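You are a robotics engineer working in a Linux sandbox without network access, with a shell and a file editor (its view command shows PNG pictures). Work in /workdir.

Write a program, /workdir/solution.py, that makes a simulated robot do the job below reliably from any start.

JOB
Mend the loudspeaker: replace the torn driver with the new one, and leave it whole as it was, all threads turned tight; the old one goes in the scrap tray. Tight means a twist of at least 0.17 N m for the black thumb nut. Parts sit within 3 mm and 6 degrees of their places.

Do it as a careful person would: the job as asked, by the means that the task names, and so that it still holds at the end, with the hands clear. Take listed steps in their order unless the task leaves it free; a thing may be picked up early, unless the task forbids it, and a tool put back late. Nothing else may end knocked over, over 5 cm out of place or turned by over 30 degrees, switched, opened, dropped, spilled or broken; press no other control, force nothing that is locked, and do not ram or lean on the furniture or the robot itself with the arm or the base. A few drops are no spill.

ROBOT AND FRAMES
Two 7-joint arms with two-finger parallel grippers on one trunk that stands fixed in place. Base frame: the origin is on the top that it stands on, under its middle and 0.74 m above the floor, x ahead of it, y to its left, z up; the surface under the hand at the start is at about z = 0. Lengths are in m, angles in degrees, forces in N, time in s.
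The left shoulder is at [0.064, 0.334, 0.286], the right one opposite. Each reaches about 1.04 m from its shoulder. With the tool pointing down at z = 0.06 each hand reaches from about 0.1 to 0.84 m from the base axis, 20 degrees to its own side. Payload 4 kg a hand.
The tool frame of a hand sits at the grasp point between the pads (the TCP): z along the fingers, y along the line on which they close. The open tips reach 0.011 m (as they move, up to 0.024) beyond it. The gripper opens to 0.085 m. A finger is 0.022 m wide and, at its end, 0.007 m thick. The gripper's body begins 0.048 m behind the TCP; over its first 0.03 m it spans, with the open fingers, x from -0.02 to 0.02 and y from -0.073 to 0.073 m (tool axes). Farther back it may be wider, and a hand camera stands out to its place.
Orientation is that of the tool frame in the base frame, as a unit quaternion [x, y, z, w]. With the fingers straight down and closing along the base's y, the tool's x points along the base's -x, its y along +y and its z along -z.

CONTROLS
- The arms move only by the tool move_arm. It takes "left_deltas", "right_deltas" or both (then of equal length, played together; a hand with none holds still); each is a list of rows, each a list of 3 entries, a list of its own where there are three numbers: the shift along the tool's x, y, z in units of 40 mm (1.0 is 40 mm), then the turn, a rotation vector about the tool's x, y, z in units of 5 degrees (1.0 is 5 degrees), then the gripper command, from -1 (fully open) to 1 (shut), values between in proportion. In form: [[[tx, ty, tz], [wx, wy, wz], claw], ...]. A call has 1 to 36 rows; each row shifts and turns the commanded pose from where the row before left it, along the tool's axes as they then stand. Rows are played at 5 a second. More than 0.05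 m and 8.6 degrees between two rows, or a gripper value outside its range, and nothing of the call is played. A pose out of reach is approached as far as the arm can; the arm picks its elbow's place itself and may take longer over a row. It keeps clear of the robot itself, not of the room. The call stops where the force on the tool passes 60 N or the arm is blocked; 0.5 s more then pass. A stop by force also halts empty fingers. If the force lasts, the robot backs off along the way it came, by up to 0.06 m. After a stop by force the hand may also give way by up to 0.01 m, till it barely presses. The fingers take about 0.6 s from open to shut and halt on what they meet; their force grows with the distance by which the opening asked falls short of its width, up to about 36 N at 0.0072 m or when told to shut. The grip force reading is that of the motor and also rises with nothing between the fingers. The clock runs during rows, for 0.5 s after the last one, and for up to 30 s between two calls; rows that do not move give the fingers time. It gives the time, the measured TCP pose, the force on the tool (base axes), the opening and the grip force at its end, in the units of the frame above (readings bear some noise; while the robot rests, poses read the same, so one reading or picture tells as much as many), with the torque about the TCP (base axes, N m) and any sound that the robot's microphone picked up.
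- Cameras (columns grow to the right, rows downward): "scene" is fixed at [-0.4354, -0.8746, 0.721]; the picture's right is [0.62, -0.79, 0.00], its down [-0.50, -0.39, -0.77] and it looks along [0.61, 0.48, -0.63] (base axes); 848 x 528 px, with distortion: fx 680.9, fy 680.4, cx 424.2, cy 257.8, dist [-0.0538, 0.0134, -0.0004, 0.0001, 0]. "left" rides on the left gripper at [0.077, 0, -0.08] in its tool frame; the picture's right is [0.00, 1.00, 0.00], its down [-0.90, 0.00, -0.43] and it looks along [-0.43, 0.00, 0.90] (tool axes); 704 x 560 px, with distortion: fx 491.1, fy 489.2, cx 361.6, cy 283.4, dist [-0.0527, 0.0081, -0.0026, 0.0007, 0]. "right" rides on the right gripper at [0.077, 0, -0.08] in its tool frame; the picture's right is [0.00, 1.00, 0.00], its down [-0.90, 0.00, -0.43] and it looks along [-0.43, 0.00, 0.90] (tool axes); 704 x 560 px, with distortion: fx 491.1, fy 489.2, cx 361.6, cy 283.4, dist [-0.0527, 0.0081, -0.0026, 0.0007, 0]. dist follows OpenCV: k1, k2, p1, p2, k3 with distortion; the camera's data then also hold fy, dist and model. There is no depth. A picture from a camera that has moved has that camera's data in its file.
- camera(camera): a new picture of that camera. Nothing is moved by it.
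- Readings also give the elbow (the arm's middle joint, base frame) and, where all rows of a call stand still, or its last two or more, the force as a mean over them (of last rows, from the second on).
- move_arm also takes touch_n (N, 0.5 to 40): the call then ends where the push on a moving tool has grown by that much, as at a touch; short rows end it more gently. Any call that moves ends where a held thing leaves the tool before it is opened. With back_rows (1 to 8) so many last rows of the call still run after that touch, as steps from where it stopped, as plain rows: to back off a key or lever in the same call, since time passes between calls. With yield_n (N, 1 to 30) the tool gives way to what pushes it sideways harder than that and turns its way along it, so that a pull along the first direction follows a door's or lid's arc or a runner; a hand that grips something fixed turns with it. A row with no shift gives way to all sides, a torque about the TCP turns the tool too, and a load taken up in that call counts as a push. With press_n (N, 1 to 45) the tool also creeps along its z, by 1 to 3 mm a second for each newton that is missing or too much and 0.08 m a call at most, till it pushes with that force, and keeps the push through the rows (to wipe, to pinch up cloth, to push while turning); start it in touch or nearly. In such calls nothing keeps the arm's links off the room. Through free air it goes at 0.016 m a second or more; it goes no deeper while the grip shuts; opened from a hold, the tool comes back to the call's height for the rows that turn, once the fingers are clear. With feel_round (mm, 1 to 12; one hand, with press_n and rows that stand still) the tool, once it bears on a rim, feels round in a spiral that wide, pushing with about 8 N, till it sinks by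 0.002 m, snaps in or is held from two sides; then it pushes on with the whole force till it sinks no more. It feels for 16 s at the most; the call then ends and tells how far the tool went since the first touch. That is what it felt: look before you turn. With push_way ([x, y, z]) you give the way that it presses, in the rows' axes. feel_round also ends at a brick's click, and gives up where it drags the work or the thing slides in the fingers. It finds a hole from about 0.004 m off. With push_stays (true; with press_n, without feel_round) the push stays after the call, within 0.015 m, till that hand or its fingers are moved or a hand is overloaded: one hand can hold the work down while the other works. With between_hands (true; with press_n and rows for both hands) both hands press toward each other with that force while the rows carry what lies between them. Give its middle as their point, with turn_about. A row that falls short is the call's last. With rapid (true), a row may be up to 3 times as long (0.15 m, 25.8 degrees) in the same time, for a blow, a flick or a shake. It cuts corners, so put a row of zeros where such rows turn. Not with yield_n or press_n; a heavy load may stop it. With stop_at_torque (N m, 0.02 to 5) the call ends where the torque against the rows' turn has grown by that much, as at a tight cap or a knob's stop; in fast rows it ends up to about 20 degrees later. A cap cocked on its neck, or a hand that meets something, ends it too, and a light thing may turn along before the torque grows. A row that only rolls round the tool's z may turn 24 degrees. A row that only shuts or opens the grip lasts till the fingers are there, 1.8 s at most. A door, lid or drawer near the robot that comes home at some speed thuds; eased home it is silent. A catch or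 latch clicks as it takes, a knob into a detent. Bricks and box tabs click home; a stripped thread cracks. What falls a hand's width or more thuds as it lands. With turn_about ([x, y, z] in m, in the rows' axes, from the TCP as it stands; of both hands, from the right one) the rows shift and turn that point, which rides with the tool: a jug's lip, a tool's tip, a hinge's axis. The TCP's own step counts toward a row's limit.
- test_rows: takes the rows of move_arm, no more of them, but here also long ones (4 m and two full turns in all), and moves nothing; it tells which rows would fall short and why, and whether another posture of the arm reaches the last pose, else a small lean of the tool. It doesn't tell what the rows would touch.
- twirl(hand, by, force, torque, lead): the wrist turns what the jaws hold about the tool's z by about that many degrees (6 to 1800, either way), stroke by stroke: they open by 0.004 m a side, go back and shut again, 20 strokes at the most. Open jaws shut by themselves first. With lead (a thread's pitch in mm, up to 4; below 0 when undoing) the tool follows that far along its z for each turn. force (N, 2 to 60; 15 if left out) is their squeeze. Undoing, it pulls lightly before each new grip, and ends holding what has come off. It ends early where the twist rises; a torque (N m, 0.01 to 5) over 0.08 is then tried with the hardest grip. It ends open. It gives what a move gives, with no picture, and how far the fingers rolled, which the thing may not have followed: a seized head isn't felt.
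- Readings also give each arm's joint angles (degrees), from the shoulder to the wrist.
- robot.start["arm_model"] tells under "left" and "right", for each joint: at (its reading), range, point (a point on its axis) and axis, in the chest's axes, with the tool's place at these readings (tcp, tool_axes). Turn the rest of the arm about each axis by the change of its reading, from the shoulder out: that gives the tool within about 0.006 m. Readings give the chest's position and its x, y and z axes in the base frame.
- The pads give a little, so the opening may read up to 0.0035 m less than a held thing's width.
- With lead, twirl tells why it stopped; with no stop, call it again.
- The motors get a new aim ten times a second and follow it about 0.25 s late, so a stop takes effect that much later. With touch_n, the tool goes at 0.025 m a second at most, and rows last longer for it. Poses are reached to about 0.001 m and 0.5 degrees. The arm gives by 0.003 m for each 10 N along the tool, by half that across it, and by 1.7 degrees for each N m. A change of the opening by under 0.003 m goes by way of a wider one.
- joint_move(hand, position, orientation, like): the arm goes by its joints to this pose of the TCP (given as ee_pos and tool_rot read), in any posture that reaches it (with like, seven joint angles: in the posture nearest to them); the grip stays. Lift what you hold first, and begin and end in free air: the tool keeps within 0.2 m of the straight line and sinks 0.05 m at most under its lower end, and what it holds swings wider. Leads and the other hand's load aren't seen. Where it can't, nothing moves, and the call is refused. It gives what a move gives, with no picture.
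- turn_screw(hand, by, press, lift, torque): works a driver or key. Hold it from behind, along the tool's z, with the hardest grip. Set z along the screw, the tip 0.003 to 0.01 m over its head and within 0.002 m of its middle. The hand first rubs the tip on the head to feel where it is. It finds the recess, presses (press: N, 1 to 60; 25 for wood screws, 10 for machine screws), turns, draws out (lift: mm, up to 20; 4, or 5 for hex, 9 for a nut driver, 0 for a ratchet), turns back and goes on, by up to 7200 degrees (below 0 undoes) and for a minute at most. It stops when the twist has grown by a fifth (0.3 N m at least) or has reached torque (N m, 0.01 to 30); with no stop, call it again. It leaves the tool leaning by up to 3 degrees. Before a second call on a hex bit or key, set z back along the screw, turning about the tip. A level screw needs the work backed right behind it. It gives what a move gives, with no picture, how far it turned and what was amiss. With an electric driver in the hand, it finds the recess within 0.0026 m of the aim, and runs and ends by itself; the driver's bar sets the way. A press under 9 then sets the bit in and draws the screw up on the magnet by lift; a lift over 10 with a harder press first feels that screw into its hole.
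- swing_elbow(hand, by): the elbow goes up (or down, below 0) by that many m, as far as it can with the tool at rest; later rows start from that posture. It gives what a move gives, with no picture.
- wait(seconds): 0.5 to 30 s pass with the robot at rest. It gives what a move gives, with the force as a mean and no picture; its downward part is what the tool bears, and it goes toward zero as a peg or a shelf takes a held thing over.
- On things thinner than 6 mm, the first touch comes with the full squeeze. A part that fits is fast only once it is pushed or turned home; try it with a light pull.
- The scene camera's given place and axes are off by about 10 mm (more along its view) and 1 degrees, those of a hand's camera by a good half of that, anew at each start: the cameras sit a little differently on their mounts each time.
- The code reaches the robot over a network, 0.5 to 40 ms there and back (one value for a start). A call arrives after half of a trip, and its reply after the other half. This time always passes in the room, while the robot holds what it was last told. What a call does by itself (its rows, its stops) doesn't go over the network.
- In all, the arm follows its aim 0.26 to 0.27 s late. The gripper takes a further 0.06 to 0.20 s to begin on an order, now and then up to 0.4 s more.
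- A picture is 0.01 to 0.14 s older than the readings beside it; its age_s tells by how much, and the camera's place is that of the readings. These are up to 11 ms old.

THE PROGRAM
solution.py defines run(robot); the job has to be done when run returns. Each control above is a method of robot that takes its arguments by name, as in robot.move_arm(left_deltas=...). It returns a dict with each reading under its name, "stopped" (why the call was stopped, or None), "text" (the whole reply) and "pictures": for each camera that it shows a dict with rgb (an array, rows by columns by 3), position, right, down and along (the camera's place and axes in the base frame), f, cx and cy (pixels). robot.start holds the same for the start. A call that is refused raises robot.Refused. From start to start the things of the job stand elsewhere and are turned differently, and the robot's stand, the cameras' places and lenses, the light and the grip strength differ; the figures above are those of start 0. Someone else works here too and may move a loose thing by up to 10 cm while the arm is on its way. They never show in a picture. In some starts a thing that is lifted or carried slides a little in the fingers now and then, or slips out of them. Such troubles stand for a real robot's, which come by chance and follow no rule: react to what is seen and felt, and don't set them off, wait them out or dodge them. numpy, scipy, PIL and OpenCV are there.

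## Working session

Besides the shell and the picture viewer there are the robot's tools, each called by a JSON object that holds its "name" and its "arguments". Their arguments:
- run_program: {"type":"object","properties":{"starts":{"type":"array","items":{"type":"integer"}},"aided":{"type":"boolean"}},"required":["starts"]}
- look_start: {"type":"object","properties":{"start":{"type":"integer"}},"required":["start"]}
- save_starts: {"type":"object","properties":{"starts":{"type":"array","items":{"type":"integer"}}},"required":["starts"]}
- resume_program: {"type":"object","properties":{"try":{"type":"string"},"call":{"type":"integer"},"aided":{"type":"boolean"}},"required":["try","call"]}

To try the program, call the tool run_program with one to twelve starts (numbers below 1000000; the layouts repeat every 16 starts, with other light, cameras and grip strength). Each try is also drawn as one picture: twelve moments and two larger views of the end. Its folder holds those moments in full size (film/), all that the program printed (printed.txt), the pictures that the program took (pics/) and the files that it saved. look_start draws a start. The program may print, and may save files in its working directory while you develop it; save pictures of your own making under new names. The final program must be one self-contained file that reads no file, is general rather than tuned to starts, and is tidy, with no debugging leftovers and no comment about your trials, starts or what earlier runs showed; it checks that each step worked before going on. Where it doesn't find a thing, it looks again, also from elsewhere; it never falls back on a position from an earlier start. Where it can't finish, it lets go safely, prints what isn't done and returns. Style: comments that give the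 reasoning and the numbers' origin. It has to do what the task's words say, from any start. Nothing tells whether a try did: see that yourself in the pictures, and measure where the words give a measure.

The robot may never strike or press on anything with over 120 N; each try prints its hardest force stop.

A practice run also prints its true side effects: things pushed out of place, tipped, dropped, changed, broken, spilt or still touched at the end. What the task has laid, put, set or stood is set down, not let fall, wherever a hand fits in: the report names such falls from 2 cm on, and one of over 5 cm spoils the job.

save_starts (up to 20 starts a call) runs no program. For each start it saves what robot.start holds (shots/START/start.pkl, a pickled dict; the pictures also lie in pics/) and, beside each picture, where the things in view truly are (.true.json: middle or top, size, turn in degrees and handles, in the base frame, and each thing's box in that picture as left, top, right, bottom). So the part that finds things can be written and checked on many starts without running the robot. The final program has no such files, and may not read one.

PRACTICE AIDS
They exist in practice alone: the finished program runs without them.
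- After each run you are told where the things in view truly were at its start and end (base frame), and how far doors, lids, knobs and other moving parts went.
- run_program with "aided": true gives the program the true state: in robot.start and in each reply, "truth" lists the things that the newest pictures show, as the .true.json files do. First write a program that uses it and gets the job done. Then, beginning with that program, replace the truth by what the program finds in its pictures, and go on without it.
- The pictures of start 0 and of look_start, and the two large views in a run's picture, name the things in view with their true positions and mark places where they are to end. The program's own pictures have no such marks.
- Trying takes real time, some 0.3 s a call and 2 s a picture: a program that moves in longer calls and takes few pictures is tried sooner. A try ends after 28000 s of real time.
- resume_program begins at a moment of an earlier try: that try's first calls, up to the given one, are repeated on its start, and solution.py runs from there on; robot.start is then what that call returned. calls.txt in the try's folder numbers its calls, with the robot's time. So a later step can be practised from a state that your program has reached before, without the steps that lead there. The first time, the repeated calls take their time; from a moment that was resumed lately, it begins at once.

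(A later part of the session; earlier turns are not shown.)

{"name": "run_program", "arguments": {"starts": [0,1,3,5,7,8,11,14], "aided": true}}

```text
start 0: the program ran to its end; ended at 1700 s after 814 calls; force stops 0; side effects: source nut0 is still touched; picture: runs/014_start0/film.png
truly, at the start (base frame, m): loudspeaker cabinet middle [0.023, -0.55, 0.051], turned -91.0 degrees; new driver middle [0.156, -0.381, 0.019], turned -56.0 degrees; round grille middle [0.038, -0.551, 0.097], turned -91.0 degrees; black thumb nut middle [0.074, -0.551, 0.104], turned -91.0 degrees; black thumb nut middle [0.007, -0.588, 0.104], turned -91.0 degrees; black thumb nut middle [0.008, -0.512, 0.104], turned -91.0 degrees; scrap tray top [0.184, -0.562, 0.004], turned 98.0 degrees; loudspeaker leaflet middle [0.4, -0.416, 0.133], turned -97.0 degrees; scrap tray middle [0.184, -0.562, 0.013], turned 98.0 degrees; camera bracket middle [0.275, 0.18, 0.045], turned -90.0 degrees
truly, at the end (base frame, m): loudspeaker cabinet middle [0.072, -0.543, 0.159], turned -131.0 degrees; round grille middle [0.064, -0.535, 0.206], turned -131.0 degrees; black thumb nut middle [0.085, -0.554, 0.231], turned -28.0 degrees; black thumb nut middle [0.059, -0.779, 0.015], turned -27.0 degrees; black thumb nut middle [0.119, -0.722, 0.015], turned 84.0 degrees; torn driver middle [0.184, -0.562, 0.023], turned -104.0 degrees; scrap tray top [0.187, -0.563, 0.004], turned 97.0 degrees; scrap tray middle [0.187, -0.563, 0.013], turned 97.0 degrees; loudspeaker leaflet middle [0.4, -0.416, 0.133], turned -97.0 degrees; camera bracket middle [0.275, 0.18, 0.045], turned -90.0 degrees
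993 Trying to put the torn driver in the scrap tray: the fingers met something beside the torn driver
1016 Trying to put the torn driver in the scrap tray: the torn driver is stuck
1036 Trying to put the torn driver in the scrap tray: the torn driver is stuck
1454 Trying to screw on nut 1: nut 1 will not go in
1483 Trying to screw on nut 1: nut 1 jams 1946 degrees before its seat
1614 Trying to screw on nut 1: nut 1 jams 410 degrees before its seat
1698 Trying to screw on nut 1: nut 1 does not get tight
1698 Not done: screw on nut 1; screw on nut 2; screw on nut 3

start 1: the program ran to its end; ended at 1166 s after 577 calls; force stops 0; side effects: none; picture: runs/014_start1/film.png
truly, at the start (base frame, m): loudspeaker cabinet middle [0.156, -0.2, 0.051], turned -98.0 degrees; new driver middle [0.291, -0.581, 0.019], turned -74.0 degrees; round grille middle [0.172, -0.202, 0.097], turned -98.0 degrees; black thumb nut middle [0.206, -0.207, 0.104], turned -98.0 degrees; black thumb nut middle [0.136, -0.235, 0.104], turned -98.0 degrees; black thumb nut middle [0.147, -0.16, 0.104], turned -98.0 degrees; scrap tray top [0.423, -0.513, 0.004], turned 22.0 degrees; loudspeaker leaflet middle [0.518, -0.136, 0.133], turned -53.0 degrees; scrap tray middle [0.423, -0.513, 0.013], turned 22.0 degrees
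truly, at the end (base frame, m): loudspeaker cabinet middle [0.156, -0.201, 0.051], turned -98.0 degrees; new driver middle [0.163, -0.203, 0.078], turned -50.0 degrees; red spacer ring middle [0.164, -0.2, 0.101], turned -54.0 degrees; round grille middle [0.224, 0.073, 0.012], turned -153.0 degrees; black thumb nut middle [0.32, -0.199, 0.015], turned -81.0 degrees; black thumb nut middle [0.301, -0.3, 0.015], turned -12.0 degrees; black thumb nut middle [0.241, -0.059, 0.015], turned -21.0 degrees; torn driver middle [0.422, -0.51, 0.023], turned 162.0 degrees; scrap tray top [0.423, -0.513, 0.004], turned 22.0 degrees; loudspeaker leaflet middle [0.518, -0.136, 0.133], turned -53.0 degrees
856 Trying to take off nut 3: nut 3 is not in the fingers as it should be
1004 Trying to put the torn driver in the scrap tray: the fingers met something beside the torn driver
1023 Trying to put the torn driver in the scrap tray: the torn driver is stuck
1149 Trying to put the spacer ring in its place: the spacer ring is not seen in its place
1154 Trying to put the spacer ring in its place: the spacer ring is not to be seen in the cabinet
1159 Trying to put the spacer ring in its place: the spacer ring is not to be seen in the cabinet
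1164 Trying to put the spacer ring in its place: the spacer ring is not to be seen in the cabinet
1164 Not done: put the spacer ring in its place; put the grille in its place; screw on nut 1; screw on nut 2; screw on nut 3

start 3: the program ran to its end; ended at 1808 s after 816 calls; force stops 0; side effects: none; picture: runs/014_start3/film.png
truly, at the start (base frame, m): loudspeaker cabinet middle [0.207, -0.256, 0.051], turned -101.0 degrees; new driver middle [0.265, -0.481, 0.019], turned 165.0 degrees; round grille middle [0.222, -0.259, 0.097], turned -101.0 degrees; black thumb nut middle [0.257, -0.266, 0.104], turned -101.0 degrees; black thumb nut middle [0.185, -0.291, 0.104], turned -101.0 degrees; black thumb nut middle [0.199, -0.216, 0.104], turned -101.0 degrees; scrap tray top [0.407, -0.414, 0.004], turned 83.0 degrees; loudspeaker leaflet middle [0.5, -0.138, 0.133], turned -39.0 degrees; scrap tray middle [0.407, -0.414, 0.013], turned 83.0 degrees
truly, at the end (base frame, m): loudspeaker cabinet middle [0.205, -0.259, 0.051], turned -100.0 degrees; round grille middle [0.22, -0.262, 0.097], turned -101.0 degrees; black thumb nut middle [0.256, -0.268, 0.104], turned -66.0 degrees; black thumb nut middle [0.199, -0.1, 0.015], turned 62.0 degrees; torn driver middle [0.407, -0.414, 0.023], turned 45.0 degrees; scrap tray top [0.407, -0.414, 0.004], turned 83.0 degrees; loudspeaker leaflet middle [0.5, -0.138, 0.133], turned -39.0 degrees
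1232 Trying to screw on nut 1: nut 1 jams 1968 degrees before its seat
1322 Trying to screw on nut 1: nut 1 jams 991 degrees before its seat
1429 Trying to screw on nut 1: nut 1 does not get tight
1573 Trying to screw on nut 2: nut 2 jams 1973 degrees before its seat
1669 Trying to screw on nut 2: nut 2 jams 832 degrees before its seat
1786 Trying to screw on nut 3: nut 3 cannot be set down in its place in this grip
1790 Trying to screw on nut 3: nut 3 cannot be set down in its place in this grip
1790 Trying to screw on nut 3: nut 3 cannot be set down in its place in this grip
1790 Trying to screw on nut 3: nut 3 cannot be set down in its place in this grip
1790 Not done: screw on nut 3

start 5: the program ran to its end; ended at 979 s after 390 calls; force stops 0; side effects: source grille is still touched; picture: runs/014_start5/film.png
truly, at the start (base frame, m): loudspeaker cabinet middle [0.161, 0.154, 0.051], turned 77.0 degrees; new driver middle [0.016, 0.11, 0.019], turned -139.0 degrees; round grille middle [0.146, 0.157, 0.097], turned 77.0 degrees; black thumb nut middle [0.111, 0.165, 0.104], turned 77.0 degrees; black thumb nut middle [0.184, 0.187, 0.104], turned 77.0 degrees; black thumb nut middle [0.167, 0.113, 0.104], turned 77.0 degrees; scrap tray middle [0.223, 0.416, 0.013], turned -60.0 degrees
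truly, at the end (base frame, m): loudspeaker cabinet middle [0.159, 0.156, 0.051], turned 76.0 degrees; new driver middle [0.016, 0.11, 0.019], turned -139.0 degrees; red spacer ring middle [0.152, 0.158, 0.099], turned 77.0 degrees; round grille middle [0.141, 0.16, 0.246], turned 76.0 degrees; black thumb nut middle [0.221, -0.022, 0.015], turned 25.0 degrees; black thumb nut middle [0.179, 0.02, 0.015], turned -111.0 degrees; black thumb nut middle [0.221, -0.082, 0.015], turned 175.0 degrees; torn driver middle [0.152, 0.158, 0.078], turned 77.0 degrees; scrap tray top [0.223, 0.416, 0.004], turned -60.0 degrees; scrap tray middle [0.223, 0.416, 0.013], turned -60.0 degrees; loudspeaker leaflet middle [-0.172, 0.105, 0.133], turned 91.0 degrees
898 Trying to put the grille on the table: the grille is stuck
924 Trying to put the grille on the table: the grille is stuck
951 Trying to put the grille on the table: the grille is stuck
976 Trying to put the grille on the table: the grille is stuck
976 Not done: put the grille on the table; put the spacer ring on the table; put the torn driver in the scrap tray; put the new driver in its place; put the spacer ring in its place; put the grille in its place; screw on nut 1; screw on nut 2; screw on nut 3

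start 7: the program ran to its end; ended at 1095 s after 490 calls; force stops 0; side effects: none; picture: runs/014_start7/film.png
truly, at the start (base frame, m): loudspeaker cabinet middle [0.228, -0.359, 0.051], turned -61.0 degrees; new driver middle [0.335, -0.569, 0.019], turned 21.0 degrees; round grille middle [0.242, -0.351, 0.097], turned -61.0 degrees; black thumb nut middle [0.273, -0.334, 0.104], turned -61.0 degrees; black thumb nut middle [0.234, -0.399, 0.104], turned -61.0 degrees; black thumb nut middle [0.197, -0.333, 0.104], turned -61.0 degrees; scrap tray top [0.453, -0.452, 0.004], turned -45.0 degrees; loudspeaker leaflet middle [0.405, -0.11, 0.133], turned -34.0 degrees; scrap tray middle [0.453, -0.452, 0.013], turned -45.0 degrees
truly, at the end (base frame, m): loudspeaker cabinet middle [0.23, -0.357, 0.051], turned -61.0 degrees; new driver middle [0.335, -0.569, 0.019], turned 21.0 degrees; red spacer ring middle [0.521, -0.579, 0.007], turned 1.0 degrees; round grille middle [0.637, -0.388, 0.012], turned 169.0 degrees; black thumb nut middle [0.42, -0.62, 0.015], turned -52.0 degrees; black thumb nut middle [0.299, -0.48, 0.015], turned -36.0 degrees; black thumb nut middle [0.201, -0.2, 0.015], turned -43.0 degrees; torn driver middle [0.236, -0.354, 0.078], turned -60.0 degrees; scrap tray top [0.453, -0.452, 0.004], turned -45.0 degrees; loudspeaker leaflet middle [0.405, -0.11, 0.133], turned -34.0 degrees; scrap tray middle [0.453, -0.452, 0.013], turned -45.0 degrees
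610 Trying to take off nut 2: nut 2 is not seen on the table
1050 Trying to put the torn driver in the scrap tray: the fingers met something beside the torn driver
1065 Trying to put the torn driver in the scrap tray: the fingers met something beside the torn driver
1076 Trying to put the torn driver in the scrap tray: the fingers met something beside the torn driver
1092 Trying to put the torn driver in the scrap tray: the fingers met something beside the torn driver
1092 Not done: put the torn driver in the scrap tray; put the new driver in its place; put the spacer ring in its place; put the grille in its place; screw on nut 1; screw on nut 2; screw on nut 3

start 8: the program ran to its end; ended at 984 s after 424 calls; force stops 0; side effects: none; picture: runs/014_start8/film.png
truly, at the start (base frame, m): loudspeaker cabinet middle [0.324, -0.312, 0.051], turned -14.0 degrees; new driver middle [0.161, -0.379, 0.019], turned 30.0 degrees; round grille middle [0.328, -0.297, 0.097], turned -14.0 degrees; black thumb nut middle [0.337, -0.263, 0.104], turned -14.0 degrees; black thumb nut middle [0.357, -0.336, 0.104], turned -14.0 degrees; black thumb nut middle [0.283, -0.318, 0.104], turned -14.0 degrees; scrap tray top [0.453, -0.452, 0.004], turned -45.0 degrees; loudspeaker leaflet middle [0.499, -0.129, 0.133], turned -38.0 degrees; scrap tray middle [0.453, -0.452, 0.013], turned -45.0 degrees
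truly, at the end (base frame, m): loudspeaker cabinet middle [0.323, -0.311, 0.051], turned -14.0 degrees; new driver middle [0.161, -0.379, 0.019], turned 30.0 degrees; red spacer ring middle [0.281, -0.462, 0.007], turned -129.0 degrees; round grille middle [0.194, 0.064, 0.012], turned 51.0 degrees; black thumb nut middle [0.36, -0.541, 0.015], turned 58.0 degrees; black thumb nut middle [0.56, -0.542, 0.015], turned 55.0 degrees; black thumb nut middle [0.601, -0.422, 0.015], turned -135.0 degrees; torn driver middle [0.324, -0.304, 0.078], turned -14.0 degrees; scrap tray top [0.453, -0.452, 0.004], turned -45.0 degrees; loudspeaker leaflet middle [0.499, -0.129, 0.133], turned -38.0 degrees; scrap tray middle [0.453, -0.452, 0.013], turned -45.0 degrees
60 Trying to find the things: the grille moved while it was looked at
798 Trying to put the grille on the table: the left arm fell short
840 Trying to put the grille on the table: the left arm fell short
938 Trying to put the torn driver in the scrap tray: the fingers met something beside the torn driver
953 Trying to put the torn driver in the scrap tray: the fingers met something beside the torn driver
969 Trying to put the torn driver in the scrap tray: the fingers met something beside the torn driver
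981 Trying to put the torn driver in the scrap tray: the fingers met something beside the torn driver
981 Not done: put the torn driver in the scrap tray; put the new driver in its place; put the spacer ring in its place; put the grille in its place; screw on nut 1; screw on nut 2; screw on nut 3

start 11: the program ran to its end; ended at 188 s after 144 calls; force stops 0; side effects: none; picture: runs/014_start11/film.png
truly, at the start (base frame, m): loudspeaker cabinet middle [0.096, -0.167, 0.051], turned 144.0 degrees; new driver middle [0.168, 0.041, 0.019], turned 89.0 degrees; round grille middle [0.087, -0.18, 0.097], turned 144.0 degrees; black thumb nut middle [0.066, -0.208, 0.104], turned 144.0 degrees; black thumb nut middle [0.074, -0.132, 0.104], turned 144.0 degrees; black thumb nut middle [0.136, -0.177, 0.104], turned 144.0 degrees; scrap tray top [0.126, 0.169, 0.004], turned 37.0 degrees; red end stop middle [0.22, -0.62, 0.007], turned 90.0 degrees; red end stop middle [0.22, -0.68, 0.007], turned 90.0 degrees
truly, at the end (base frame, m): loudspeaker cabinet middle [0.096, -0.167, 0.051], turned 144.0 degrees; new driver middle [0.168, 0.041, 0.019], turned 89.0 degrees; round grille middle [0.087, -0.18, 0.097], turned 144.0 degrees; black thumb nut middle [0.066, -0.208, 0.104], turned 144.0 degrees; black thumb nut middle [0.074, -0.132, 0.104], turned 144.0 degrees; black thumb nut middle [0.136, -0.177, 0.104], turned 144.0 degrees; scrap tray top [0.126, 0.169, 0.004], turned 37.0 degrees; orange finger middle [0.06, -0.745, 0.037], turned 90.0 degrees; wrist camera middle [0.11, -0.65, 0.014], turned 90.0 degrees; rubber fingertip middle [0.14, -0.75, 0.012], turned 90.0 degrees; camera bracket middle [-0.025, -0.73,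 0.045], turned 90.0 degrees; orange finger middle [0.06, -0.815, 0.037], turned 90.0 degrees; silver thumb nut middle [0.22, -0.75, 0.009], turned 90.0 degrees; red end stop middle [0.22, -0.68, 0.007], turned 90.0 degrees; red end stop middle [0.22, -0.62, 0.007], turned 90.0 degrees; green circuit card middle [-0.024, -0.805, 0.031], turned 90.0 degrees
156 Trying to take off nut 1: no hand can turn nut 1
163 Trying to take off nut 1: no hand can turn nut 1
163 Trying to take off nut 1: no hand can turn nut 1
163 Trying to take off nut 1: no hand can turn nut 1
163 Not done: take off nut 1; take off nut 2; take off nut 3; put the grille on the table; put the spacer ring on the table; put the torn driver in the scrap tray; put the new driver in its place; put the spacer ring in its place; put the grille in its place; screw on nut 1; screw on nut 2; screw on nut 3

start 14: the program ran to its end; ended at 1042 s after 457 calls; force stops 0; side effects: none; picture: runs/014_start14/film.png
truly, at the start (base frame, m): loudspeaker cabinet middle [0.251, -0.267, 0.051], turned 0.0 degrees; new driver middle [0.308, -0.566, 0.019], turned 108.0 degrees; round grille middle [0.251, -0.251, 0.097], turned 0.0 degrees; black thumb nut middle [0.251, -0.216, 0.104], turned 0.0 degrees; black thumb nut middle [0.289, -0.282, 0.104], turned 0.0 degrees; black thumb nut middle [0.213, -0.282, 0.104], turned 0.0 degrees; scrap tray top [0.39, -0.419, 0.004], turned -57.0 degrees; loudspeaker leaflet middle [0.499, -0.113, 0.133], turned -60.0 degrees; scrap tray middle [0.39, -0.419, 0.013], turned -57.0 degrees
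truly, at the end (base frame, m): loudspeaker cabinet middle [0.252, -0.266, 0.051], turned 0.0 degrees; new driver middle [0.252, -0.259, 0.078], turned 109.0 degrees; red spacer ring middle [0.254, -0.26, 0.101], turned -6.0 degrees; round grille middle [0.224, 0.108, 0.012], turned -30.0 degrees; black thumb nut middle [0.24, -0.02, 0.015], turned 81.0 degrees; black thumb nut middle [0.18, -0.08, 0.015], turned 59.0 degrees; black thumb nut middle [0.26, -0.1, 0.015], turned 4.0 degrees; torn driver middle [0.392, -0.419, 0.023], turned -4.0 degrees; scrap tray top [0.39, -0.419, 0.004], turned -57.0 degrees; loudspeaker leaflet middle [0.499, -0.113, 0.133], turned -60.0 degrees; scrap tray middle [0.39, -0.419, 0.013], turned -57.0 degrees
315 Trying to take off nut 1: nut 1 is not seen on the table
1023 Trying to put the spacer ring in its place: the spacer ring is not seen in its place
1029 Trying to put the spacer ring in its place: the spacer ring is not to be seen in the cabinet
1034 Trying to put the spacer ring in its place: the spacer ring is not to be seen in the cabinet
1039 Trying to put the spacer ring in its place: the spacer ring is not to be seen in the cabinet
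1039 Not done: put the spacer ring in its place; put the grille in its place; screw on nut 1; screw on nut 2; screw on nut 3
```

```bash
cd /workdir; grep -n STEP runs/014_start14/log.txt | cut -c1-100; awk '$1>=255 && $1<=330' runs/014_start14/log.txt | cut -c1-230
```

```text
1:   0.0 STEP 0 find the things calls 0 cpu 0
45: 114.1 STEP 1 take off nut 1 calls 65 cpu 8
59: 317.5 STEP 1 take off nut 1 calls 135 cpu 9
60: 317.5 STEP 2 take off nut 2 calls 135 cpu 9
87: 590.3 STEP 3 take off nut 3 calls 241 cpu 13
99: 798.0 STEP 4 put the grille on the table calls 315 cpu 14
112: 847.9 STEP 5 put the spacer ring on the table calls 344 cpu 16
125: 891.3 STEP 6 put the torn driver in the scrap tray calls 369 cpu 18
139: 929.0 STEP 7 put the new driver in its place calls 389 cpu 20
154: 979.1 STEP 8 put the spacer ring in its place calls 415 cpu 21
170:1024.7 STEP 8 put the spacer ring in its place calls 445 cpu 23
176:1031.2 STEP 8 put the spacer ring in its place calls 449 cpu 23
182:1036.3 STEP 8 put the spacer ring in its place calls 453 cpu 24
 292.9   creep False to 139.8 at (252.5 -216.2 138.5 y126.3 t0.1) f [-0.5  0.4  0.1]
 294.9   creep False to 146.8 at (252.6 -216.1 146.3 y126.3 t0.1) f [ 0.2  0.2 -0.3]
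 296.7   see_hold nut 1 [0.81 0.9 ] foot-plan [-1.8  0.5 -0.4] dtilt 0.0 w 0.0246 | err [ 1.4 -0.9 -0.7] yaw 147.0 tilt 0
 299.5   drive left (267.8 210.0 420.0 y-30.0 t0.0) top 0.42 q [ 37. -10.   6.] elb 0.02
 306.1   drive right (240.5 -18.2 74.8 y60.0 t0.0) top 0.20 q [63. 28.  4.] elb 0.01
 306.1   see_hold nut 1 [0.91 0.9 ] foot-plan [-0.4  0.8 -0.4] dtilt 0.0 w 0.0246 | err [ 0.7 -1.  -0.9] yaw 81.0 tilt 0
 311.8   creep True to 33.8 at (240.2 -20.0 39.3 y60.0 t0.1) f [ 0.3 -0.5  0.9]
 314.8   see_part nut 1 False [1.   0.52] [240. -20.   0.] | err [ 0. -0.  0.] yaw 81.0 tilt 0
 314.8 PRINT Trying to take off nut 1: nut 1 is not seen on the table
 317.5 STEP 1 take off nut 1 calls 135 cpu 9
 317.5 STEP 2 take off nut 2 calls 135 cpu 9
 317.5   plan_turning nut 2 left tilt 0 -108..68
 326.6    swing right [-34. -11.  20.  95.   4.  96.  -6.]
 326.6   drive right (180.0 -537.8 420.0 y-60.0 t0.0) top 0.42 q [-34. -11.  20.] elb 0.04
```

```bash
cd /workdir && awk '$1>=770' runs/014_start14/log.txt | cut -c1-215 | grep -v '  drive' | head -70
```

```text
 771.7   creep False to 139.8 at (290.2 -282.8 138.7 y26.3 t-0.1) f [ 0.8 -0.5  0. ]
 773.6   creep False to 146.8 at (289.9 -282.4 145.4 y26.3 t-0.1) f [ 0.  -0.3 -0.3]
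 775.5   see_hold nut 3 [0.94 0.81] foot-plan [ 0.2  0.5 -0.6] dtilt 0.0 w 0.0246 | err [ 0.3  0.3 -0.4] yaw 145.0 tilt 0
 783.2   see_hold nut 3 [0.98 0.89] foot-plan [ 0.1  0.1 -0.6] dtilt 0.0 w 0.0246 | err [ 0.3 -0.1 -0.4] yaw 59.0 tilt 0
 794.4   creep True to 33.6 at (179.9 -79.9 39.0 y-59.9 t-0.1) f [ 0.9 -0.3  0.3]
 798.0   see_part nut 3 True [0.97 0.64] [180.5 -80.    0. ] | err [ 0.5 -0.   0. ] yaw 59.0 tilt 0
 798.0 STEP 4 put the grille on the table calls 315 cpu 14
 798.0   plan_pick the grille on the table left (255.5 -262.7 111.5 y-30.0 t-12.0) (221.9 96.7 26.5 y-60.0 t-12.0)
 804.7   see_cabinet True [0.97] [ 252.6 -261.1] -0.15 | err [0.6 0.2 0. ] yaw -0.2 tilt 0
 804.7   see_part the grille True [0.19] [ 252.8 -261.3   85. ] | err [ 0.8 -0.1  0. ] yaw -0.1 tilt 0
 818.0   creep False to 111.5 at (255.2 -263.3 112.2 y-30.1 t-12.1) f [-0.5 -0.5  0.6]
 821.9   creep False to 115.5 at (255.2 -263.4 115.8 y-30.1 t-12.1) f [-0.4  0.3 -0.1]
 825.6   creep False to 132.5 at (255.5 -263.9 133.2 y-30.1 t-12.1) f [ 0.5 -0.3 -0.3]
 827.4   see_hold the grille [0.19] foot-plan [ 0.7 -0.   1.5] dtilt -0.3 w 0.058 | err [ 0.5  0.2 -0.5] yaw 0.0 tilt 0
 833.5   see_hold the grille [0.19] foot-plan [ 0.4 -0.6  1.5] dtilt -0.1 w 0.058 | err [1.1 0.4 0.3] yaw -30.0 tilt 0
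 844.7   creep True to 22.1 at (221.2 96.8 27.9 y-59.7 t-12.3) f [-0.8  0.1  0.4]
 847.9   see_part the grille True [0.15] [219.8 100.1   0. ] | err [0.4 0.  0. ] yaw -0.1 tilt 0
 847.9 STEP 5 put the spacer ring on the table calls 344 cpu 16
 847.9   plan_pick the spacer ring on the table left (253.8 -259.4 117.6 y-125.0 t6.0) (98.4 -158.7 25.6 y-40.0 t6.0)
 855.7   see_cabinet True [0.93] [ 252.8 -260.8] -0.06 | err [0.8 0.5 0. ] yaw -0.1 tilt 0
 855.7   see_part the spacer ring True [1.   0.97] [ 252.6 -261.4   92. ] | err [ 0.6 -0.4 -0. ] yaw 0.0 tilt 0
 867.3   creep False to 117.6 at (253.8 -259.1 117.3 y-125.0 t5.9) f [-0.1 -0.4  0.4]
 870.9   creep False to 121.6 at (253.9 -259.7 121.9 y-125.0 t5.9) f [ 0.4  0.4 -0.1]
 872.5   creep False to 125.6 at (253.6 -259.5 126.1 y-125.0 t5.9) f [-0.6 -0.4  0.4]
 874.3   see_hold the spacer ring [0.9 0.9] foot-plan [ 0.5 -0.8  0.1] dtilt 0.0 w 0.0494 | err [0.7 0.3 0.2] yaw -1.0 tilt 0
 882.2   see_hold the spacer ring [0.98 0.89] foot-plan [-0.  -0.2  1.8] dtilt 1.7 w 0.0494 | err [-0.2  1.1 -1.5] yaw 85.0 tilt 0
 888.1   creep True to 21.4 at (97.7 -158.9 26.2 y-40.1 t7.4) f [-0.2  0.2  0.6]
 891.3   see_part the spacer ring True [0.99 1.  ] [ 100.6 -160.8    0. ] | err [0.6 0.2 0. ] yaw 85.0 tilt 0
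 891.3 STEP 6 put the torn driver in the scrap tray calls 369 cpu 18
 891.3   plan_pick the torn driver in the scrap tray left (252.8 -252.6 109.3 y-90.0 t24.0) (392.3 -408.7 54.3 y-95.0 t24.0)
 897.2   see_cabinet True [1.] [ 252.7 -260.8] -0.08 | err [0.7 0.5 0. ] yaw -0.1 tilt 0
 897.2   see_part the torn driver True [1. 1.] [ 253.  -261.1   59. ] | err [ 1.  -0.1  0. ] yaw 0.0 tilt 0
 903.6   creep False to 109.3 at (253.6 -252.9 108.1 y-90.1 t24.1) f [-0.1 -0.7 -0.6]
 907.6   creep False to 113.3 at (252.5 -251.9 110.9 y-89.9 t24.0) f [-2.  -0.4 -2.5]
 912.8   creep False to 139.3 at (253.0 -252.7 138.9 y-89.9 t24.1) f [-0.1 -0.5 -1.5]
 915.1   see_hold the torn driver [0.98 1.  ] foot-plan [-0.1 -0.3 -0.2] dtilt 0.0 w 0.0501 | err [-0.1  0.1 -0.3] yaw 1.0 tilt 0
 919.8   see_hold the torn driver [0.98 1.  ] foot-plan [ 0.2 -0.  -0.2] dtilt 0.0 w 0.0501 | err [-0.1  0.  -0.7] yaw -4.0 tilt 0
 919.8   see_tray True [0.65] [  0.391  -0.418 123.138] | err [0.7 0.8 0. ] yaw -179.9 tilt 0
 925.8   creep True to 48.1 at (393.0 -410.4 54.0 y-95.3 t24.2) f [-0.4  0.   1. ]
 929.0   see_part the torn driver True [1. 1.] [ 392.3 -418.6    4. ] | err [0.3 0.4 0. ] yaw -4.0 tilt 0
 929.0 STEP 7 put the new driver in its place calls 389 cpu 20
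 929.0   plan_pick the new driver in its place right (313.6 -565.6 50.1 y5.0 t-12.0) (256.8 -260.8 109.1 y0.0 t-12.0)
 945.3   see_part the new driver True [0.99 1.  ] [ 309.  -565.7    0. ] | err [1.  0.3 0. ] yaw 108.0 tilt 0
 956.9   creep False to 50.1 at (312.1 -565.5 50.3 y5.0 t-11.9) f [ 0.  -0.4  0.1]
 960.7   see_hold the new driver [0.98 0.99] foot-plan [1.2 0.  0.2] dtilt 0.0 w 0.0485 | err [ 1.6 -0.   0.6] yaw 108.0 tilt 0
 965.9   see_hold the new driver [1.   0.96] foot-plan [1.1 0.3 0.2] dtilt 0.0 w 0.0485 | err [ 0.8 -0.3  0.5] yaw 109.0 tilt 0
 965.9   see_cabinet True [1.] [ 253.2 -261. ] 0.30 | err [1.2 0.3 0. ] yaw 0.3 tilt 0
 967.8   see_hold the new driver [1.   0.92] foot-plan [1.2 0.3 0.2] dtilt 0.0 w 0.0485 | err [ 1.8 -0.2  0.5] yaw 109.0 tilt 0
 967.8   see_cabinet True [1.] [ 253.4 -261. ] 0.25 | err [1.4 0.3 0. ] yaw 0.2 tilt 0
 975.3   creep True to 103.5 at (255.8 -260.3 109.6 y5.2 t-11.9) f [ 1.2 -0.1  0.1]
 979.1   see_cabinet True [0.98] [ 253.3 -259.4] 0.54 | err [ 1.3 -0.1  0. ] yaw 0.5 tilt 0
 979.1   see_part the new driver True [1.   0.96] [ 252.6 -259.1   59. ] | err [ 0.6 -0.1  0. ] yaw 109.0 tilt 0
 979.1 STEP 8 put the spacer ring in its place calls 415 cpu 21
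 979.1   plan_pick the spacer ring in its place right (103.7 -155.4 24.8 y60.0 t-18.0) (258.7 -262.5 116.8 y-30.0 t-18.0)
 987.6   see_part the spacer ring True [1. 1.] [ 101.4 -161.3    0. ] | err [ 1.4 -0.3  0. ] yaw 85.0 tilt 0
 999.1   creep False to 24.8 at (104.3 -155.9 24.8 y59.8 t-18.0) f [ 1.  -1.1  0.5]
1002.9   see_hold the spacer ring [0.88 0.98] foot-plan [-2.   1.1  1.7] dtilt 1.0 w 0.0495 | err [-0.4 -2.  -1. ] yaw 84.0 tilt 0
1009.1   see_hold the spacer ring [0.84 0.91] foot-plan [-1.3 -0.5  1.7] dtilt 0.0 w 0.0495 | err [-1.1  1.4 -1.1] yaw -5.0 tilt 1
1009.1   see_cabinet True [0.97] [ 253.5 -259.4] 0.48 | err [ 1.5 -0.1  0. ] yaw 0.5 tilt 0
1010.8   see_hold the spacer ring [0.91 0.92] foot-plan [-0.8 -0.3  1.7] dtilt -0.0 w 0.0495 | err [ 0.   1.  -1.2] yaw -6.0 tilt 1
1010.8   see_cabinet True [0.93] [ 253.6 -259.4] 0.56 | err [ 1.6 -0.1  0. ] yaw 0.6 tilt 0
1019.8   creep True to 112.3 at (260.0 -263.5 120.4 y-29.8 t-16.9) f [-0.6 -0.2  0.5]
1022.8   see_cabinet True [0.99] [ 253.7 -259.4] 0.49 | err [ 1.7 -0.1  0. ] yaw 0.5 tilt 0
1022.8   see_part the spacer ring False [0.3  0.55] [ 253.7 -259.4   92. ] | err [-0.3  0.6  2. ] yaw -6.0 tilt 8
1022.8 PRINT Trying to put the spacer ring in its place: the spacer ring is not seen in its place
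1024.7 STEP 8 put the spacer ring in its place calls 445 cpu 23
1024.7   plan_pick the spacer ring in its place right (257.8 -259.0 117.3 y5.0 t-12.0) (257.8 -259.0 117.3 y5.0 t-12.0)
1029.3   see_cabinet True [1.] [ 253.5 -259.2] 0.50 | err [1.5 0.1 0. ] yaw 0.5 tilt 0
1029.3   see_part the spacer ring False [0.37 0.63] [ 253.5 -259.2   92. ] | err [-0.5  0.8  2. ] yaw -6.0 tilt 8
1029.3 PRINT Trying to put the spacer ring in its place: the spacer ring is not to be seen in the cabinet
```

```bash
cd /workdir && for s in 7 8 1 0; do echo == $s; awk '/STEP 6/{f=1} /STEP 7/{f=0} f' runs/014_start$s/log.txt | grep -v -e '  drive' -e STEP -e see_cab -e 'PRINT Not' -e see_tray| cut -c1-175 | head -17; done
```

```text
== 7
1032.1   plan_pick the torn driver in the scrap tray right (241.0 -353.7 109.1 y0.0 t-12.0) (451.3 -449.4 54.1 y20.0 t-12.0)
1038.2   see_part the torn driver True [1. 1.] [ 236.6 -353.6   59. ] | err [0.6 0.4 0. ] yaw -60.0 tilt 0
1049.5   creep True to 109.1 at (240.8 -354.5 113.8 y0.1 t-11.9) f [-0.1  0.7  1. ]
1049.5 PRINT Trying to put the torn driver in the scrap tray: the fingers met something beside the torn driver
1051.6   plan_pick the torn driver in the scrap tray right (240.8 -353.6 109.1 y0.0 t-12.0) (451.3 -449.4 54.1 y20.0 t-12.0)
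1054.1   see_part the torn driver True [1. 1.] [ 236.6 -353.6   59. ] | err [0.6 0.4 0. ] yaw -60.0 tilt 0
1065.4   creep True to 109.1 at (240.5 -354.1 113.6 y-0.1 t-12.1) f [ 0.1  0.4 -0.8]
1065.4 PRINT Trying to put the torn driver in the scrap tray: the fingers met something beside the torn driver
1067.5   plan_pick the torn driver in the scrap tray right (240.8 -353.6 109.1 y0.0 t-12.0) (451.3 -449.4 54.1 y20.0 t-12.0)
1070.0   see_part the torn driver True [1. 1.] [ 236.5 -353.9   59. ] | err [0.5 0.1 0. ] yaw -60.0 tilt 0
1076.1   creep True to 109.1 at (239.7 -353.3 114.0 y-0.1 t-11.7) f [0.3 0.2 0.7]
1076.1 PRINT Trying to put the torn driver in the scrap tray: the fingers met something beside the torn driver
1078.2   plan_pick the torn driver in the scrap tray right (240.7 -353.9 109.1 y0.0 t-12.0) (451.3 -449.4 54.1 y20.0 t-12.0)
1080.7   see_part the torn driver True [1. 1.] [ 236.7 -353.7   59. ] | err [ 0.7  0.3 -0. ] yaw -60.0 tilt 0
1092.0   creep True to 109.1 at (240.4 -353.1 113.7 y-0.2 t-11.9) f [0.8 0.  0.8]
1092.0 PRINT Trying to put the torn driver in the scrap tray: the fingers met something beside the torn driver
1094.7 END calls 490 pics 49 cpu 26
== 8
 919.6   plan_pick the torn driver in the scrap tray right (323.9 -302.6 108.0 y-10.0 t0.0) (449.2 -449.3 53.0 y15.0 t0.0)
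 927.0    swing right [-134.   -8. -130.  127.   -8.   48.   -0.]
 927.0   see_part the torn driver True [1. 1.] [ 323.5 -302.4   59. ] | err [-0.5  1.6  0. ] yaw -14.0 tilt 0
 937.9   creep True to 108.0 at (322.7 -303.1 114.2 y-10.1 t0.1) f [-0.4  0.1  0.5]
 937.9 PRINT Trying to put the torn driver in the scrap tray: the fingers met something beside the torn driver
 940.1   plan_pick the torn driver in the scrap tray right (323.5 -302.4 108.0 y50.0 t0.0) (449.2 -449.3 53.0 y15.0 t0.0)
 946.0   see_part the torn driver True [0.99 1.  ] [ 323.7 -302.6   59. ] | err [-0.3  1.4  0. ] yaw -14.0 tilt 0
 953.0   creep True to 108.0 at (324.1 -301.7 113.2 y50.1 t-0.3) f [ 0.3  0.5 -0.2]
 953.0 PRINT Trying to put the torn driver in the scrap tray: the fingers met something beside the torn driver
 955.2   plan_pick the torn driver in the scrap tray right (323.7 -302.6 108.0 y50.0 t0.0) (449.2 -449.3 53.0 y15.0 t0.0)
 957.7   see_part the torn driver True [0.99 1.  ] [ 323.5 -302.7   59. ] | err [-0.5  1.3  0. ] yaw -14.0 tilt 0
 969.1   creep True to 108.0 at (322.8 -302.3 111.7 y50.2 t-0.0) f [-0.3  0.   0.3]
 969.1 PRINT Trying to put the torn driver in the scrap tray: the fingers met something beside the torn driver
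 971.2   plan_pick the torn driver in the scrap tray right (323.5 -302.7 108.0 y50.0 t0.0) (449.2 -449.3 53.0 y15.0 t0.0)
 973.7   see_part the torn driver True [0.98 1.  ] [ 323.2 -302.5   59. ] | err [-0.8  1.5  0. ] yaw -14.0 tilt 0
 980.8   creep True to 108.0 at (322.8 -302.9 113.0 y49.9 t-0.0) f [-0.2  1.3 -0.4]
 980.8 PRINT Trying to put the torn driver in the scrap tray: the fingers met something beside the torn driver
== 1
 975.5   plan_pick the torn driver in the scrap tray right (160.8 -195.5 109.7 y90.0 t-18.0) (422.1 -516.6 54.7 y-45.0 t-18.0)
 991.9   see_part the torn driver True [1. 1.] [ 161.  -202.6   59. ] | err [-0.  -1.6  0. ] yaw -98.0 tilt 0
1003.7   creep True to 109.7 at (160.8 -196.5 111.5 y90.1 t-18.1) f [-0.5  0.7  0.6]
1003.7 PRINT Trying to put the torn driver in the scrap tray: the fingers met something beside the torn driver
1005.9   plan_pick the torn driver in the scrap tray right (163.4 -199.1 109.1 y55.0 t-12.0) (420.7 -515.1 54.1 y-45.0 t-12.0)
1010.3   see_part the torn driver True [1. 1.] [ 160.8 -202.5   59. ] | err [-0.2 -1.5 -0. ] yaw -98.0 tilt 0
1017.9   creep False to 109.1 at (162.9 -199.5 109.8 y54.9 t-12.1) f [-0.2  0.8  0.2]
1021.6   creep True to 113.1 at (162.8 -199.3 111.6 y55.0 t-12.3) f [-0.8 -0.4 -0.6]
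1023.1 PRINT Trying to put the torn driver in the scrap tray: the torn driver is stuck
1026.8   plan_pick the torn driver in the scrap tray right (163.2 -199.0 109.1 y55.0 t-12.0) (420.7 -515.1 54.1 y-45.0 t-12.0)
1030.1   see_part the torn driver True [1. 1.] [ 160.6 -202.6   59. ] | err [-0.4 -1.6  0. ] yaw -98.0 tilt 0
1037.7   creep False to 109.1 at (162.9 -200.1 110.0 y55.0 t-12.0) f [ 0.5  0.4 -0.3]
1041.5   creep False to 113.1 at (162.4 -199.8 113.3 y55.1 t-12.0) f [-0.1 -0.3 -0.4]
1046.6   creep False to 139.1 at (164.5 -197.9 140.6 y55.1 t-12.0) f [-0.2  0.  -0.4]
1048.8   see_hold the torn driver [0.97 1.  ] foot-plan [0.7 0.6 0.9] dtilt 0.0 w 0.0498 | err [-0.6 -2.  -0.4] yaw -98.0 tilt 0
1054.7   see_hold the torn driver [0.86 0.93] foot-plan [2.3 0.8 0.9] dtilt 0.0 w 0.0498 | err [-1.1 -0.9 -0.4] yaw 162.0 tilt 0
1060.6   creep True to 49.5 at (422.7 -511.4 55.0 y-45.2 t-12.0) f [-0.2  1.   0.2]
== 0
 976.2   plan_pick the torn driver in the scrap tray right (31.8 -554.0 109.1 y-90.0 t-12.0) (181.2 -564.8 54.1 y-135.0 t-12.0)
 982.0   see_part the torn driver True [0.99 1.  ] [  32.4 -550.3   59. ] | err [0.4 0.7 0. ] yaw -88.0 tilt 0
 993.0   creep True to 109.1 at (31.8 -555.5 113.7 y-89.8 t-12.0) f [ 0.4 -0.3  0.3]
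 993.0 PRINT Trying to put the torn driver in the scrap tray: the fingers met something beside the torn driver
 995.2   plan_pick the torn driver in the scrap tray right (30.3 -553.9 109.1 y-120.0 t-12.0) (181.2 -564.8 54.1 y-135.0 t-12.0)
 999.0   see_part the torn driver True [1. 1.] [  32.6 -550.1   59. ] | err [0.6 0.9 0. ] yaw -88.0 tilt 0
1010.6   creep False to 109.1 at (31.0 -553.2 111.0 y-119.9 t-11.9) f [ 1.1 -0.1 -0.3]
1014.0   creep True to 113.1 at (30.7 -552.4 112.6 y-120.1 t-11.9) f [-0.8  0.2  0.5]
1015.5    FORCE [-2.5, 1.8, 9.5] [0.0306, -0.553, 0.1113]
1015.5 PRINT Trying to put the torn driver in the scrap tray: the torn driver is stuck
1019.0   plan_pick the torn driver in the scrap tray right (30.5 -553.7 109.1 y-120.0 t-12.0) (181.2 -564.8 54.1 y-135.0 t-12.0)
1022.2   see_part the torn driver True [1. 1.] [  32.8 -550.2   59. ] | err [0.8 0.8 0. ] yaw -89.0 tilt 0
1031.1   creep False to 109.1 at (31.9 -554.2 109.9 y-120.0 t-12.0) f [-0.7  0.7 -0.3]
1034.2   creep True to 113.1 at (30.9 -553.4 110.3 y-120.0 t-12.2) f [-1.9  2.  -0.3]
1035.5 PRINT Trying to put the torn driver in the scrap tray: the torn driver is stuck
1039.5   plan_pick the torn driver in the scrap tray right (30.7 -553.8 109.1 y-120.0 t-12.0) (181.2 -564.8 54.1 y-135.0 t-12.0)
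1042.7   see_part the torn driver True [1. 1.] [  33.2 -550.2   59. ] | err [1.2 0.8 0. ] yaw -89.0 tilt 0
```

```bash
cd /workdir && awk '/STEP 4/{f=1} f' runs/014_start5/log.txt | grep -v -e STEP -e see_cab -e 'PRINT Not' | cut -c1-175 | head -18;  awk '/STEP 10/{f=1} f' runs/014_start3/log.txt | grep -v -e 'PRINT Not' | cut -c1-175 | head -50
```

```text
 867.9   plan_pick the grille on the table right (155.4 162.0 112.1 y45.0 t-18.0) (162.8 -175.1 27.1 y60.0 t-18.0)
 876.2   drive right (155.4 162.0 157.1 y45.0 t-18.0) top 0.20 q [73. 45. -1.] elb 0.01
 877.3   see_part the grille True [0.22] [152.2 158.2  85. ] | err [-0.8  1.4 -0. ] yaw 0.6 tilt 0
 890.6   creep False to 112.1 at (158.7 162.1 111.4 y45.0 t-18.2) f [ 0.   0.1 -0.6]
 894.2   creep False to 116.1 at (157.3 162.5 114.5 y45.0 t-18.2) f [ 0.4  0.4 -1.1]
 896.1   creep True to 133.1 at (157.0 162.5 118.7 y44.9 t-18.1) f [ 0.9  0.7 -1.1]
 898.0 PRINT Trying to put the grille on the table: the grille is stuck
 901.3   plan_pick the grille on the table right (156.2 162.2 112.1 y45.0 t-18.0) (162.8 -175.1 27.1 y60.0 t-18.0)
 905.0   drive right (156.2 162.2 157.1 y45.0 t-18.0) top 0.20 q [72. 45. -2.] elb 0.01
 905.7   see_part the grille True [0.23] [151.2 158.7  85. ] | err [-0.8  0.9  0. ] yaw 0.6 tilt 0
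 919.0   creep False to 112.1 at (155.4 163.0 111.7 y44.9 t-18.1) f [ 0.6 -0.6 -0.3]
 922.6   creep True to 116.1 at (156.7 162.7 113.1 y45.4 t-18.0) f [ 1.2 -0.4 -0.2]
 924.0 PRINT Trying to put the grille on the table: the grille is stuck
 927.3   plan_pick the grille on the table right (155.2 162.7 112.1 y45.0 t-18.0) (162.8 -175.1 27.1 y60.0 t-18.0)
 931.2   drive right (155.2 162.7 157.1 y45.0 t-18.0) top 0.20 q [72. 46. -3.] elb 0.01
 932.0   see_part the grille True [0.21] [151.  159.1  85. ] | err [-0.9  1.3  0. ] yaw 0.6 tilt 0
 945.4   creep False to 112.1 at (155.6 162.7 113.2 y45.0 t-17.9) f [ 0.2  0.2 -0.1]
 949.5   creep True to 116.1 at (156.1 162.1 113.9 y45.0 t-17.8) f [ 1.4 -0.7 -0.1]
1187.5 STEP 10 screw on nut 1 calls 552 cpu 32
1187.5   plan_turning nut 1 left tilt 0 -168..24
1187.5   plan_pick nut 1 in its place left (361.5 -260.6 40.2 y-25.0 t0.0) (254.8 -268.8 135.2 y-10.0 t0.0)
1192.0   drive left (361.5 -260.6 75.2 y-25.0 t0.0) top 0.20 q [65. 61.  7.] elb 0.01
1193.2   see_part nut 1 True [0.99 0.68] [ 361.5 -260.7    0. ] | err [ 0.5 -0.7  0. ] yaw -87.0 tilt 0
1201.3   creep False to 40.2 at (361.1 -261.0 39.6 y-25.1 t0.1) f [ 0.1  0.2 -0.2]
1204.5   see_hold nut 1 [1.   0.71] foot-plan [-0.5 -0.2  0.5] dtilt 0.4 w 0.025 | err [ 0.6  0.2 -1.1] yaw -87.0 tilt 0
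1210.1   drive left (255.1 -268.9 170.7 y24.0 t0.4) top 0.20 q [79. 51. 18.] elb 0.04
1210.1   see_hold nut 1 [0.98 1.  ] foot-plan [-0.6  0.2  0.4] dtilt -0.0 w 0.025 | err [ 0.4 -0.1 -0.9] yaw -38.0 tilt 1
1210.1   see_cabinet True [1.] [ 211.5 -260.9] 259.86 | err [-0.1 -0.8  0. ] yaw -0.1 tilt 0
1211.8   see_hold nut 1 [0.95 1.  ] foot-plan [-0.9  0.4  0.4] dtilt 0.0 w 0.025 | err [-0.1 -0.1 -0.8] yaw -38.0 tilt 1
1211.8   see_cabinet True [1.] [ 211.4 -260.9] 259.89 | err [-0.2 -0.7  0. ] yaw -0.1 tilt 0
1216.9   creep True to 129.8 at (255.5 -268.0 134.9 y24.2 t0.3) f [-0.3 -0.3 -0.3]
1231.7   stroke True 1968 off [0. 0. 0.] f [ 0.1 -0.5  0.2] q3 17 w 0.0239
1231.7 PRINT Trying to screw on nut 1: nut 1 jams 1968 degrees before its seat
1235.2 STEP 10 screw on nut 1 calls 577 cpu 33
1235.2   plan_turning nut 1 left tilt 0 -168..24
1237.8   drive left (254.7 -268.6 170.2 y24.0 t0.0) top 0.20 q [78. 51. 17.] elb 0.03
1238.5   see_cabinet True [1.] [ 211.6 -260.7] 259.75 | err [-0.  -0.6  0. ] yaw -0.3 tilt 0
1250.8   creep False to 135.2 at (255.5 -268.9 135.0 y24.0 t-0.2) f [0.  0.4 0.2]
1322.5   stroke True 991 off [0. 0. 0.] f [-0.1  0.7 -0.9] q3 12 w 0.0246
1322.5 PRINT Trying to screw on nut 1: nut 1 jams 991 degrees before its seat
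1325.4 STEP 10 screw on nut 1 calls 612 cpu 34
1325.4   plan_turning nut 1 left tilt 0 -168..24
1328.4   drive left (254.8 -268.6 170.2 y24.0 t0.0) top 0.20 q [78. 51. 15.] elb 0.03
1328.4   see_cabinet True [1.] [ 211.7 -261.1] 259.71 | err [ 0.1 -0.9  0. ] yaw -0.3 tilt 0
1338.1   creep False to 135.2 at (254.4 -268.9 134.4 y23.8 t-0.1) f [1. 0. 0.]
1394.3   stroke True 223 off [0. 0. 0.] f [ 0.   0.7 -0.2] q3 14 w 0.0245
1429.2 PRINT Trying to screw on nut 1: nut 1 does not get tight
1432.7 STEP 10 screw on nut 1 calls 652 cpu 34
1432.7   plan_turning nut 1 left tilt 0 -168..24
1437.6   drive left (255.0 -268.9 170.2 y24.0 t0.0) top 0.20 q [77. 50. 12.] elb 0.02
1438.4   see_cabinet True [1.] [ 211.8 -261.1] 259.66 | err [ 0.2 -0.9  0. ] yaw -0.3 tilt 0
1446.5   creep False to 135.2 at (255.6 -269.5 135.2 y24.1 t0.1) f [ 0.2  0.6 -0.1]
1450.8   stroke True -1 off [0. 0. 0.] f [ 1.1  0.4 -0.3] q3 -6 w 0.0242
1467.6   stroke True -48 off [0. 0. 0.] f [ 0.7 -1.5  1.3] q3 1 w 0.0245
1470.5 STEP 11 screw on nut 2 calls 668 cpu 35
1470.5   plan_turning nut 2 left tilt 0 -100..84
1470.5   plan_pick nut 2 in its place left (200.8 -100.8 40.2 y-25.0 t0.0) (197.0 -219.6 135.2 y-70.0 t0.0)
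1475.1   drive left (200.8 -100.8 75.2 y-25.0 t0.0) top 0.20 q [71. 36. -1.] elb 0.01
1475.1   see_part nut 2 False [1.  0.5] [ 200.8 -100.8    0. ] | err [ 0.8 -0.8  0. ] yaw -101.0 tilt 0
1480.7   drive left (216.4 -109.9 339.9 y-30.0 t12.0) top 0.34 q [75. 16. -1.] elb 0.01
1480.7   likely nut 2 [array([ 149.8, -210.2]), array([ 142.6, -247.1]), array([ 136. , -282.4]), array([37.4, 16.1]), array([ -5.5, -31. ]), array([22. , 48.6]), array([381.7
1493.7   drive left (85.8 -173.3 186.6 y-210.0 t-15.0) top 0.34 q [ 73.  33. -34.] elb 0.09
1493.7   likely nut 2 [array([ 152.4, -203.4])]
1501.4    swing left [ 53.  40. -19.  78. -15.  61.  90.]
1501.4   drive left (186.4 -221.8 195.1 y-150.0 t25.0) top 0.20 q [ 53.  40. -19.] elb 0.06
1501.4   likely nut 2 [array([ 144.2, -253.5]), array([ 144.2, -224.3])]
1504.5   drive left (192.6 -225.8 183.7 y-135.0 t35.0) top 0.19 q [ 45.  38. -22.] elb 0.07
1504.5   likely nut 2 [array([ 142.8, -266.7]), array([ 121.6, -302.1])]
```

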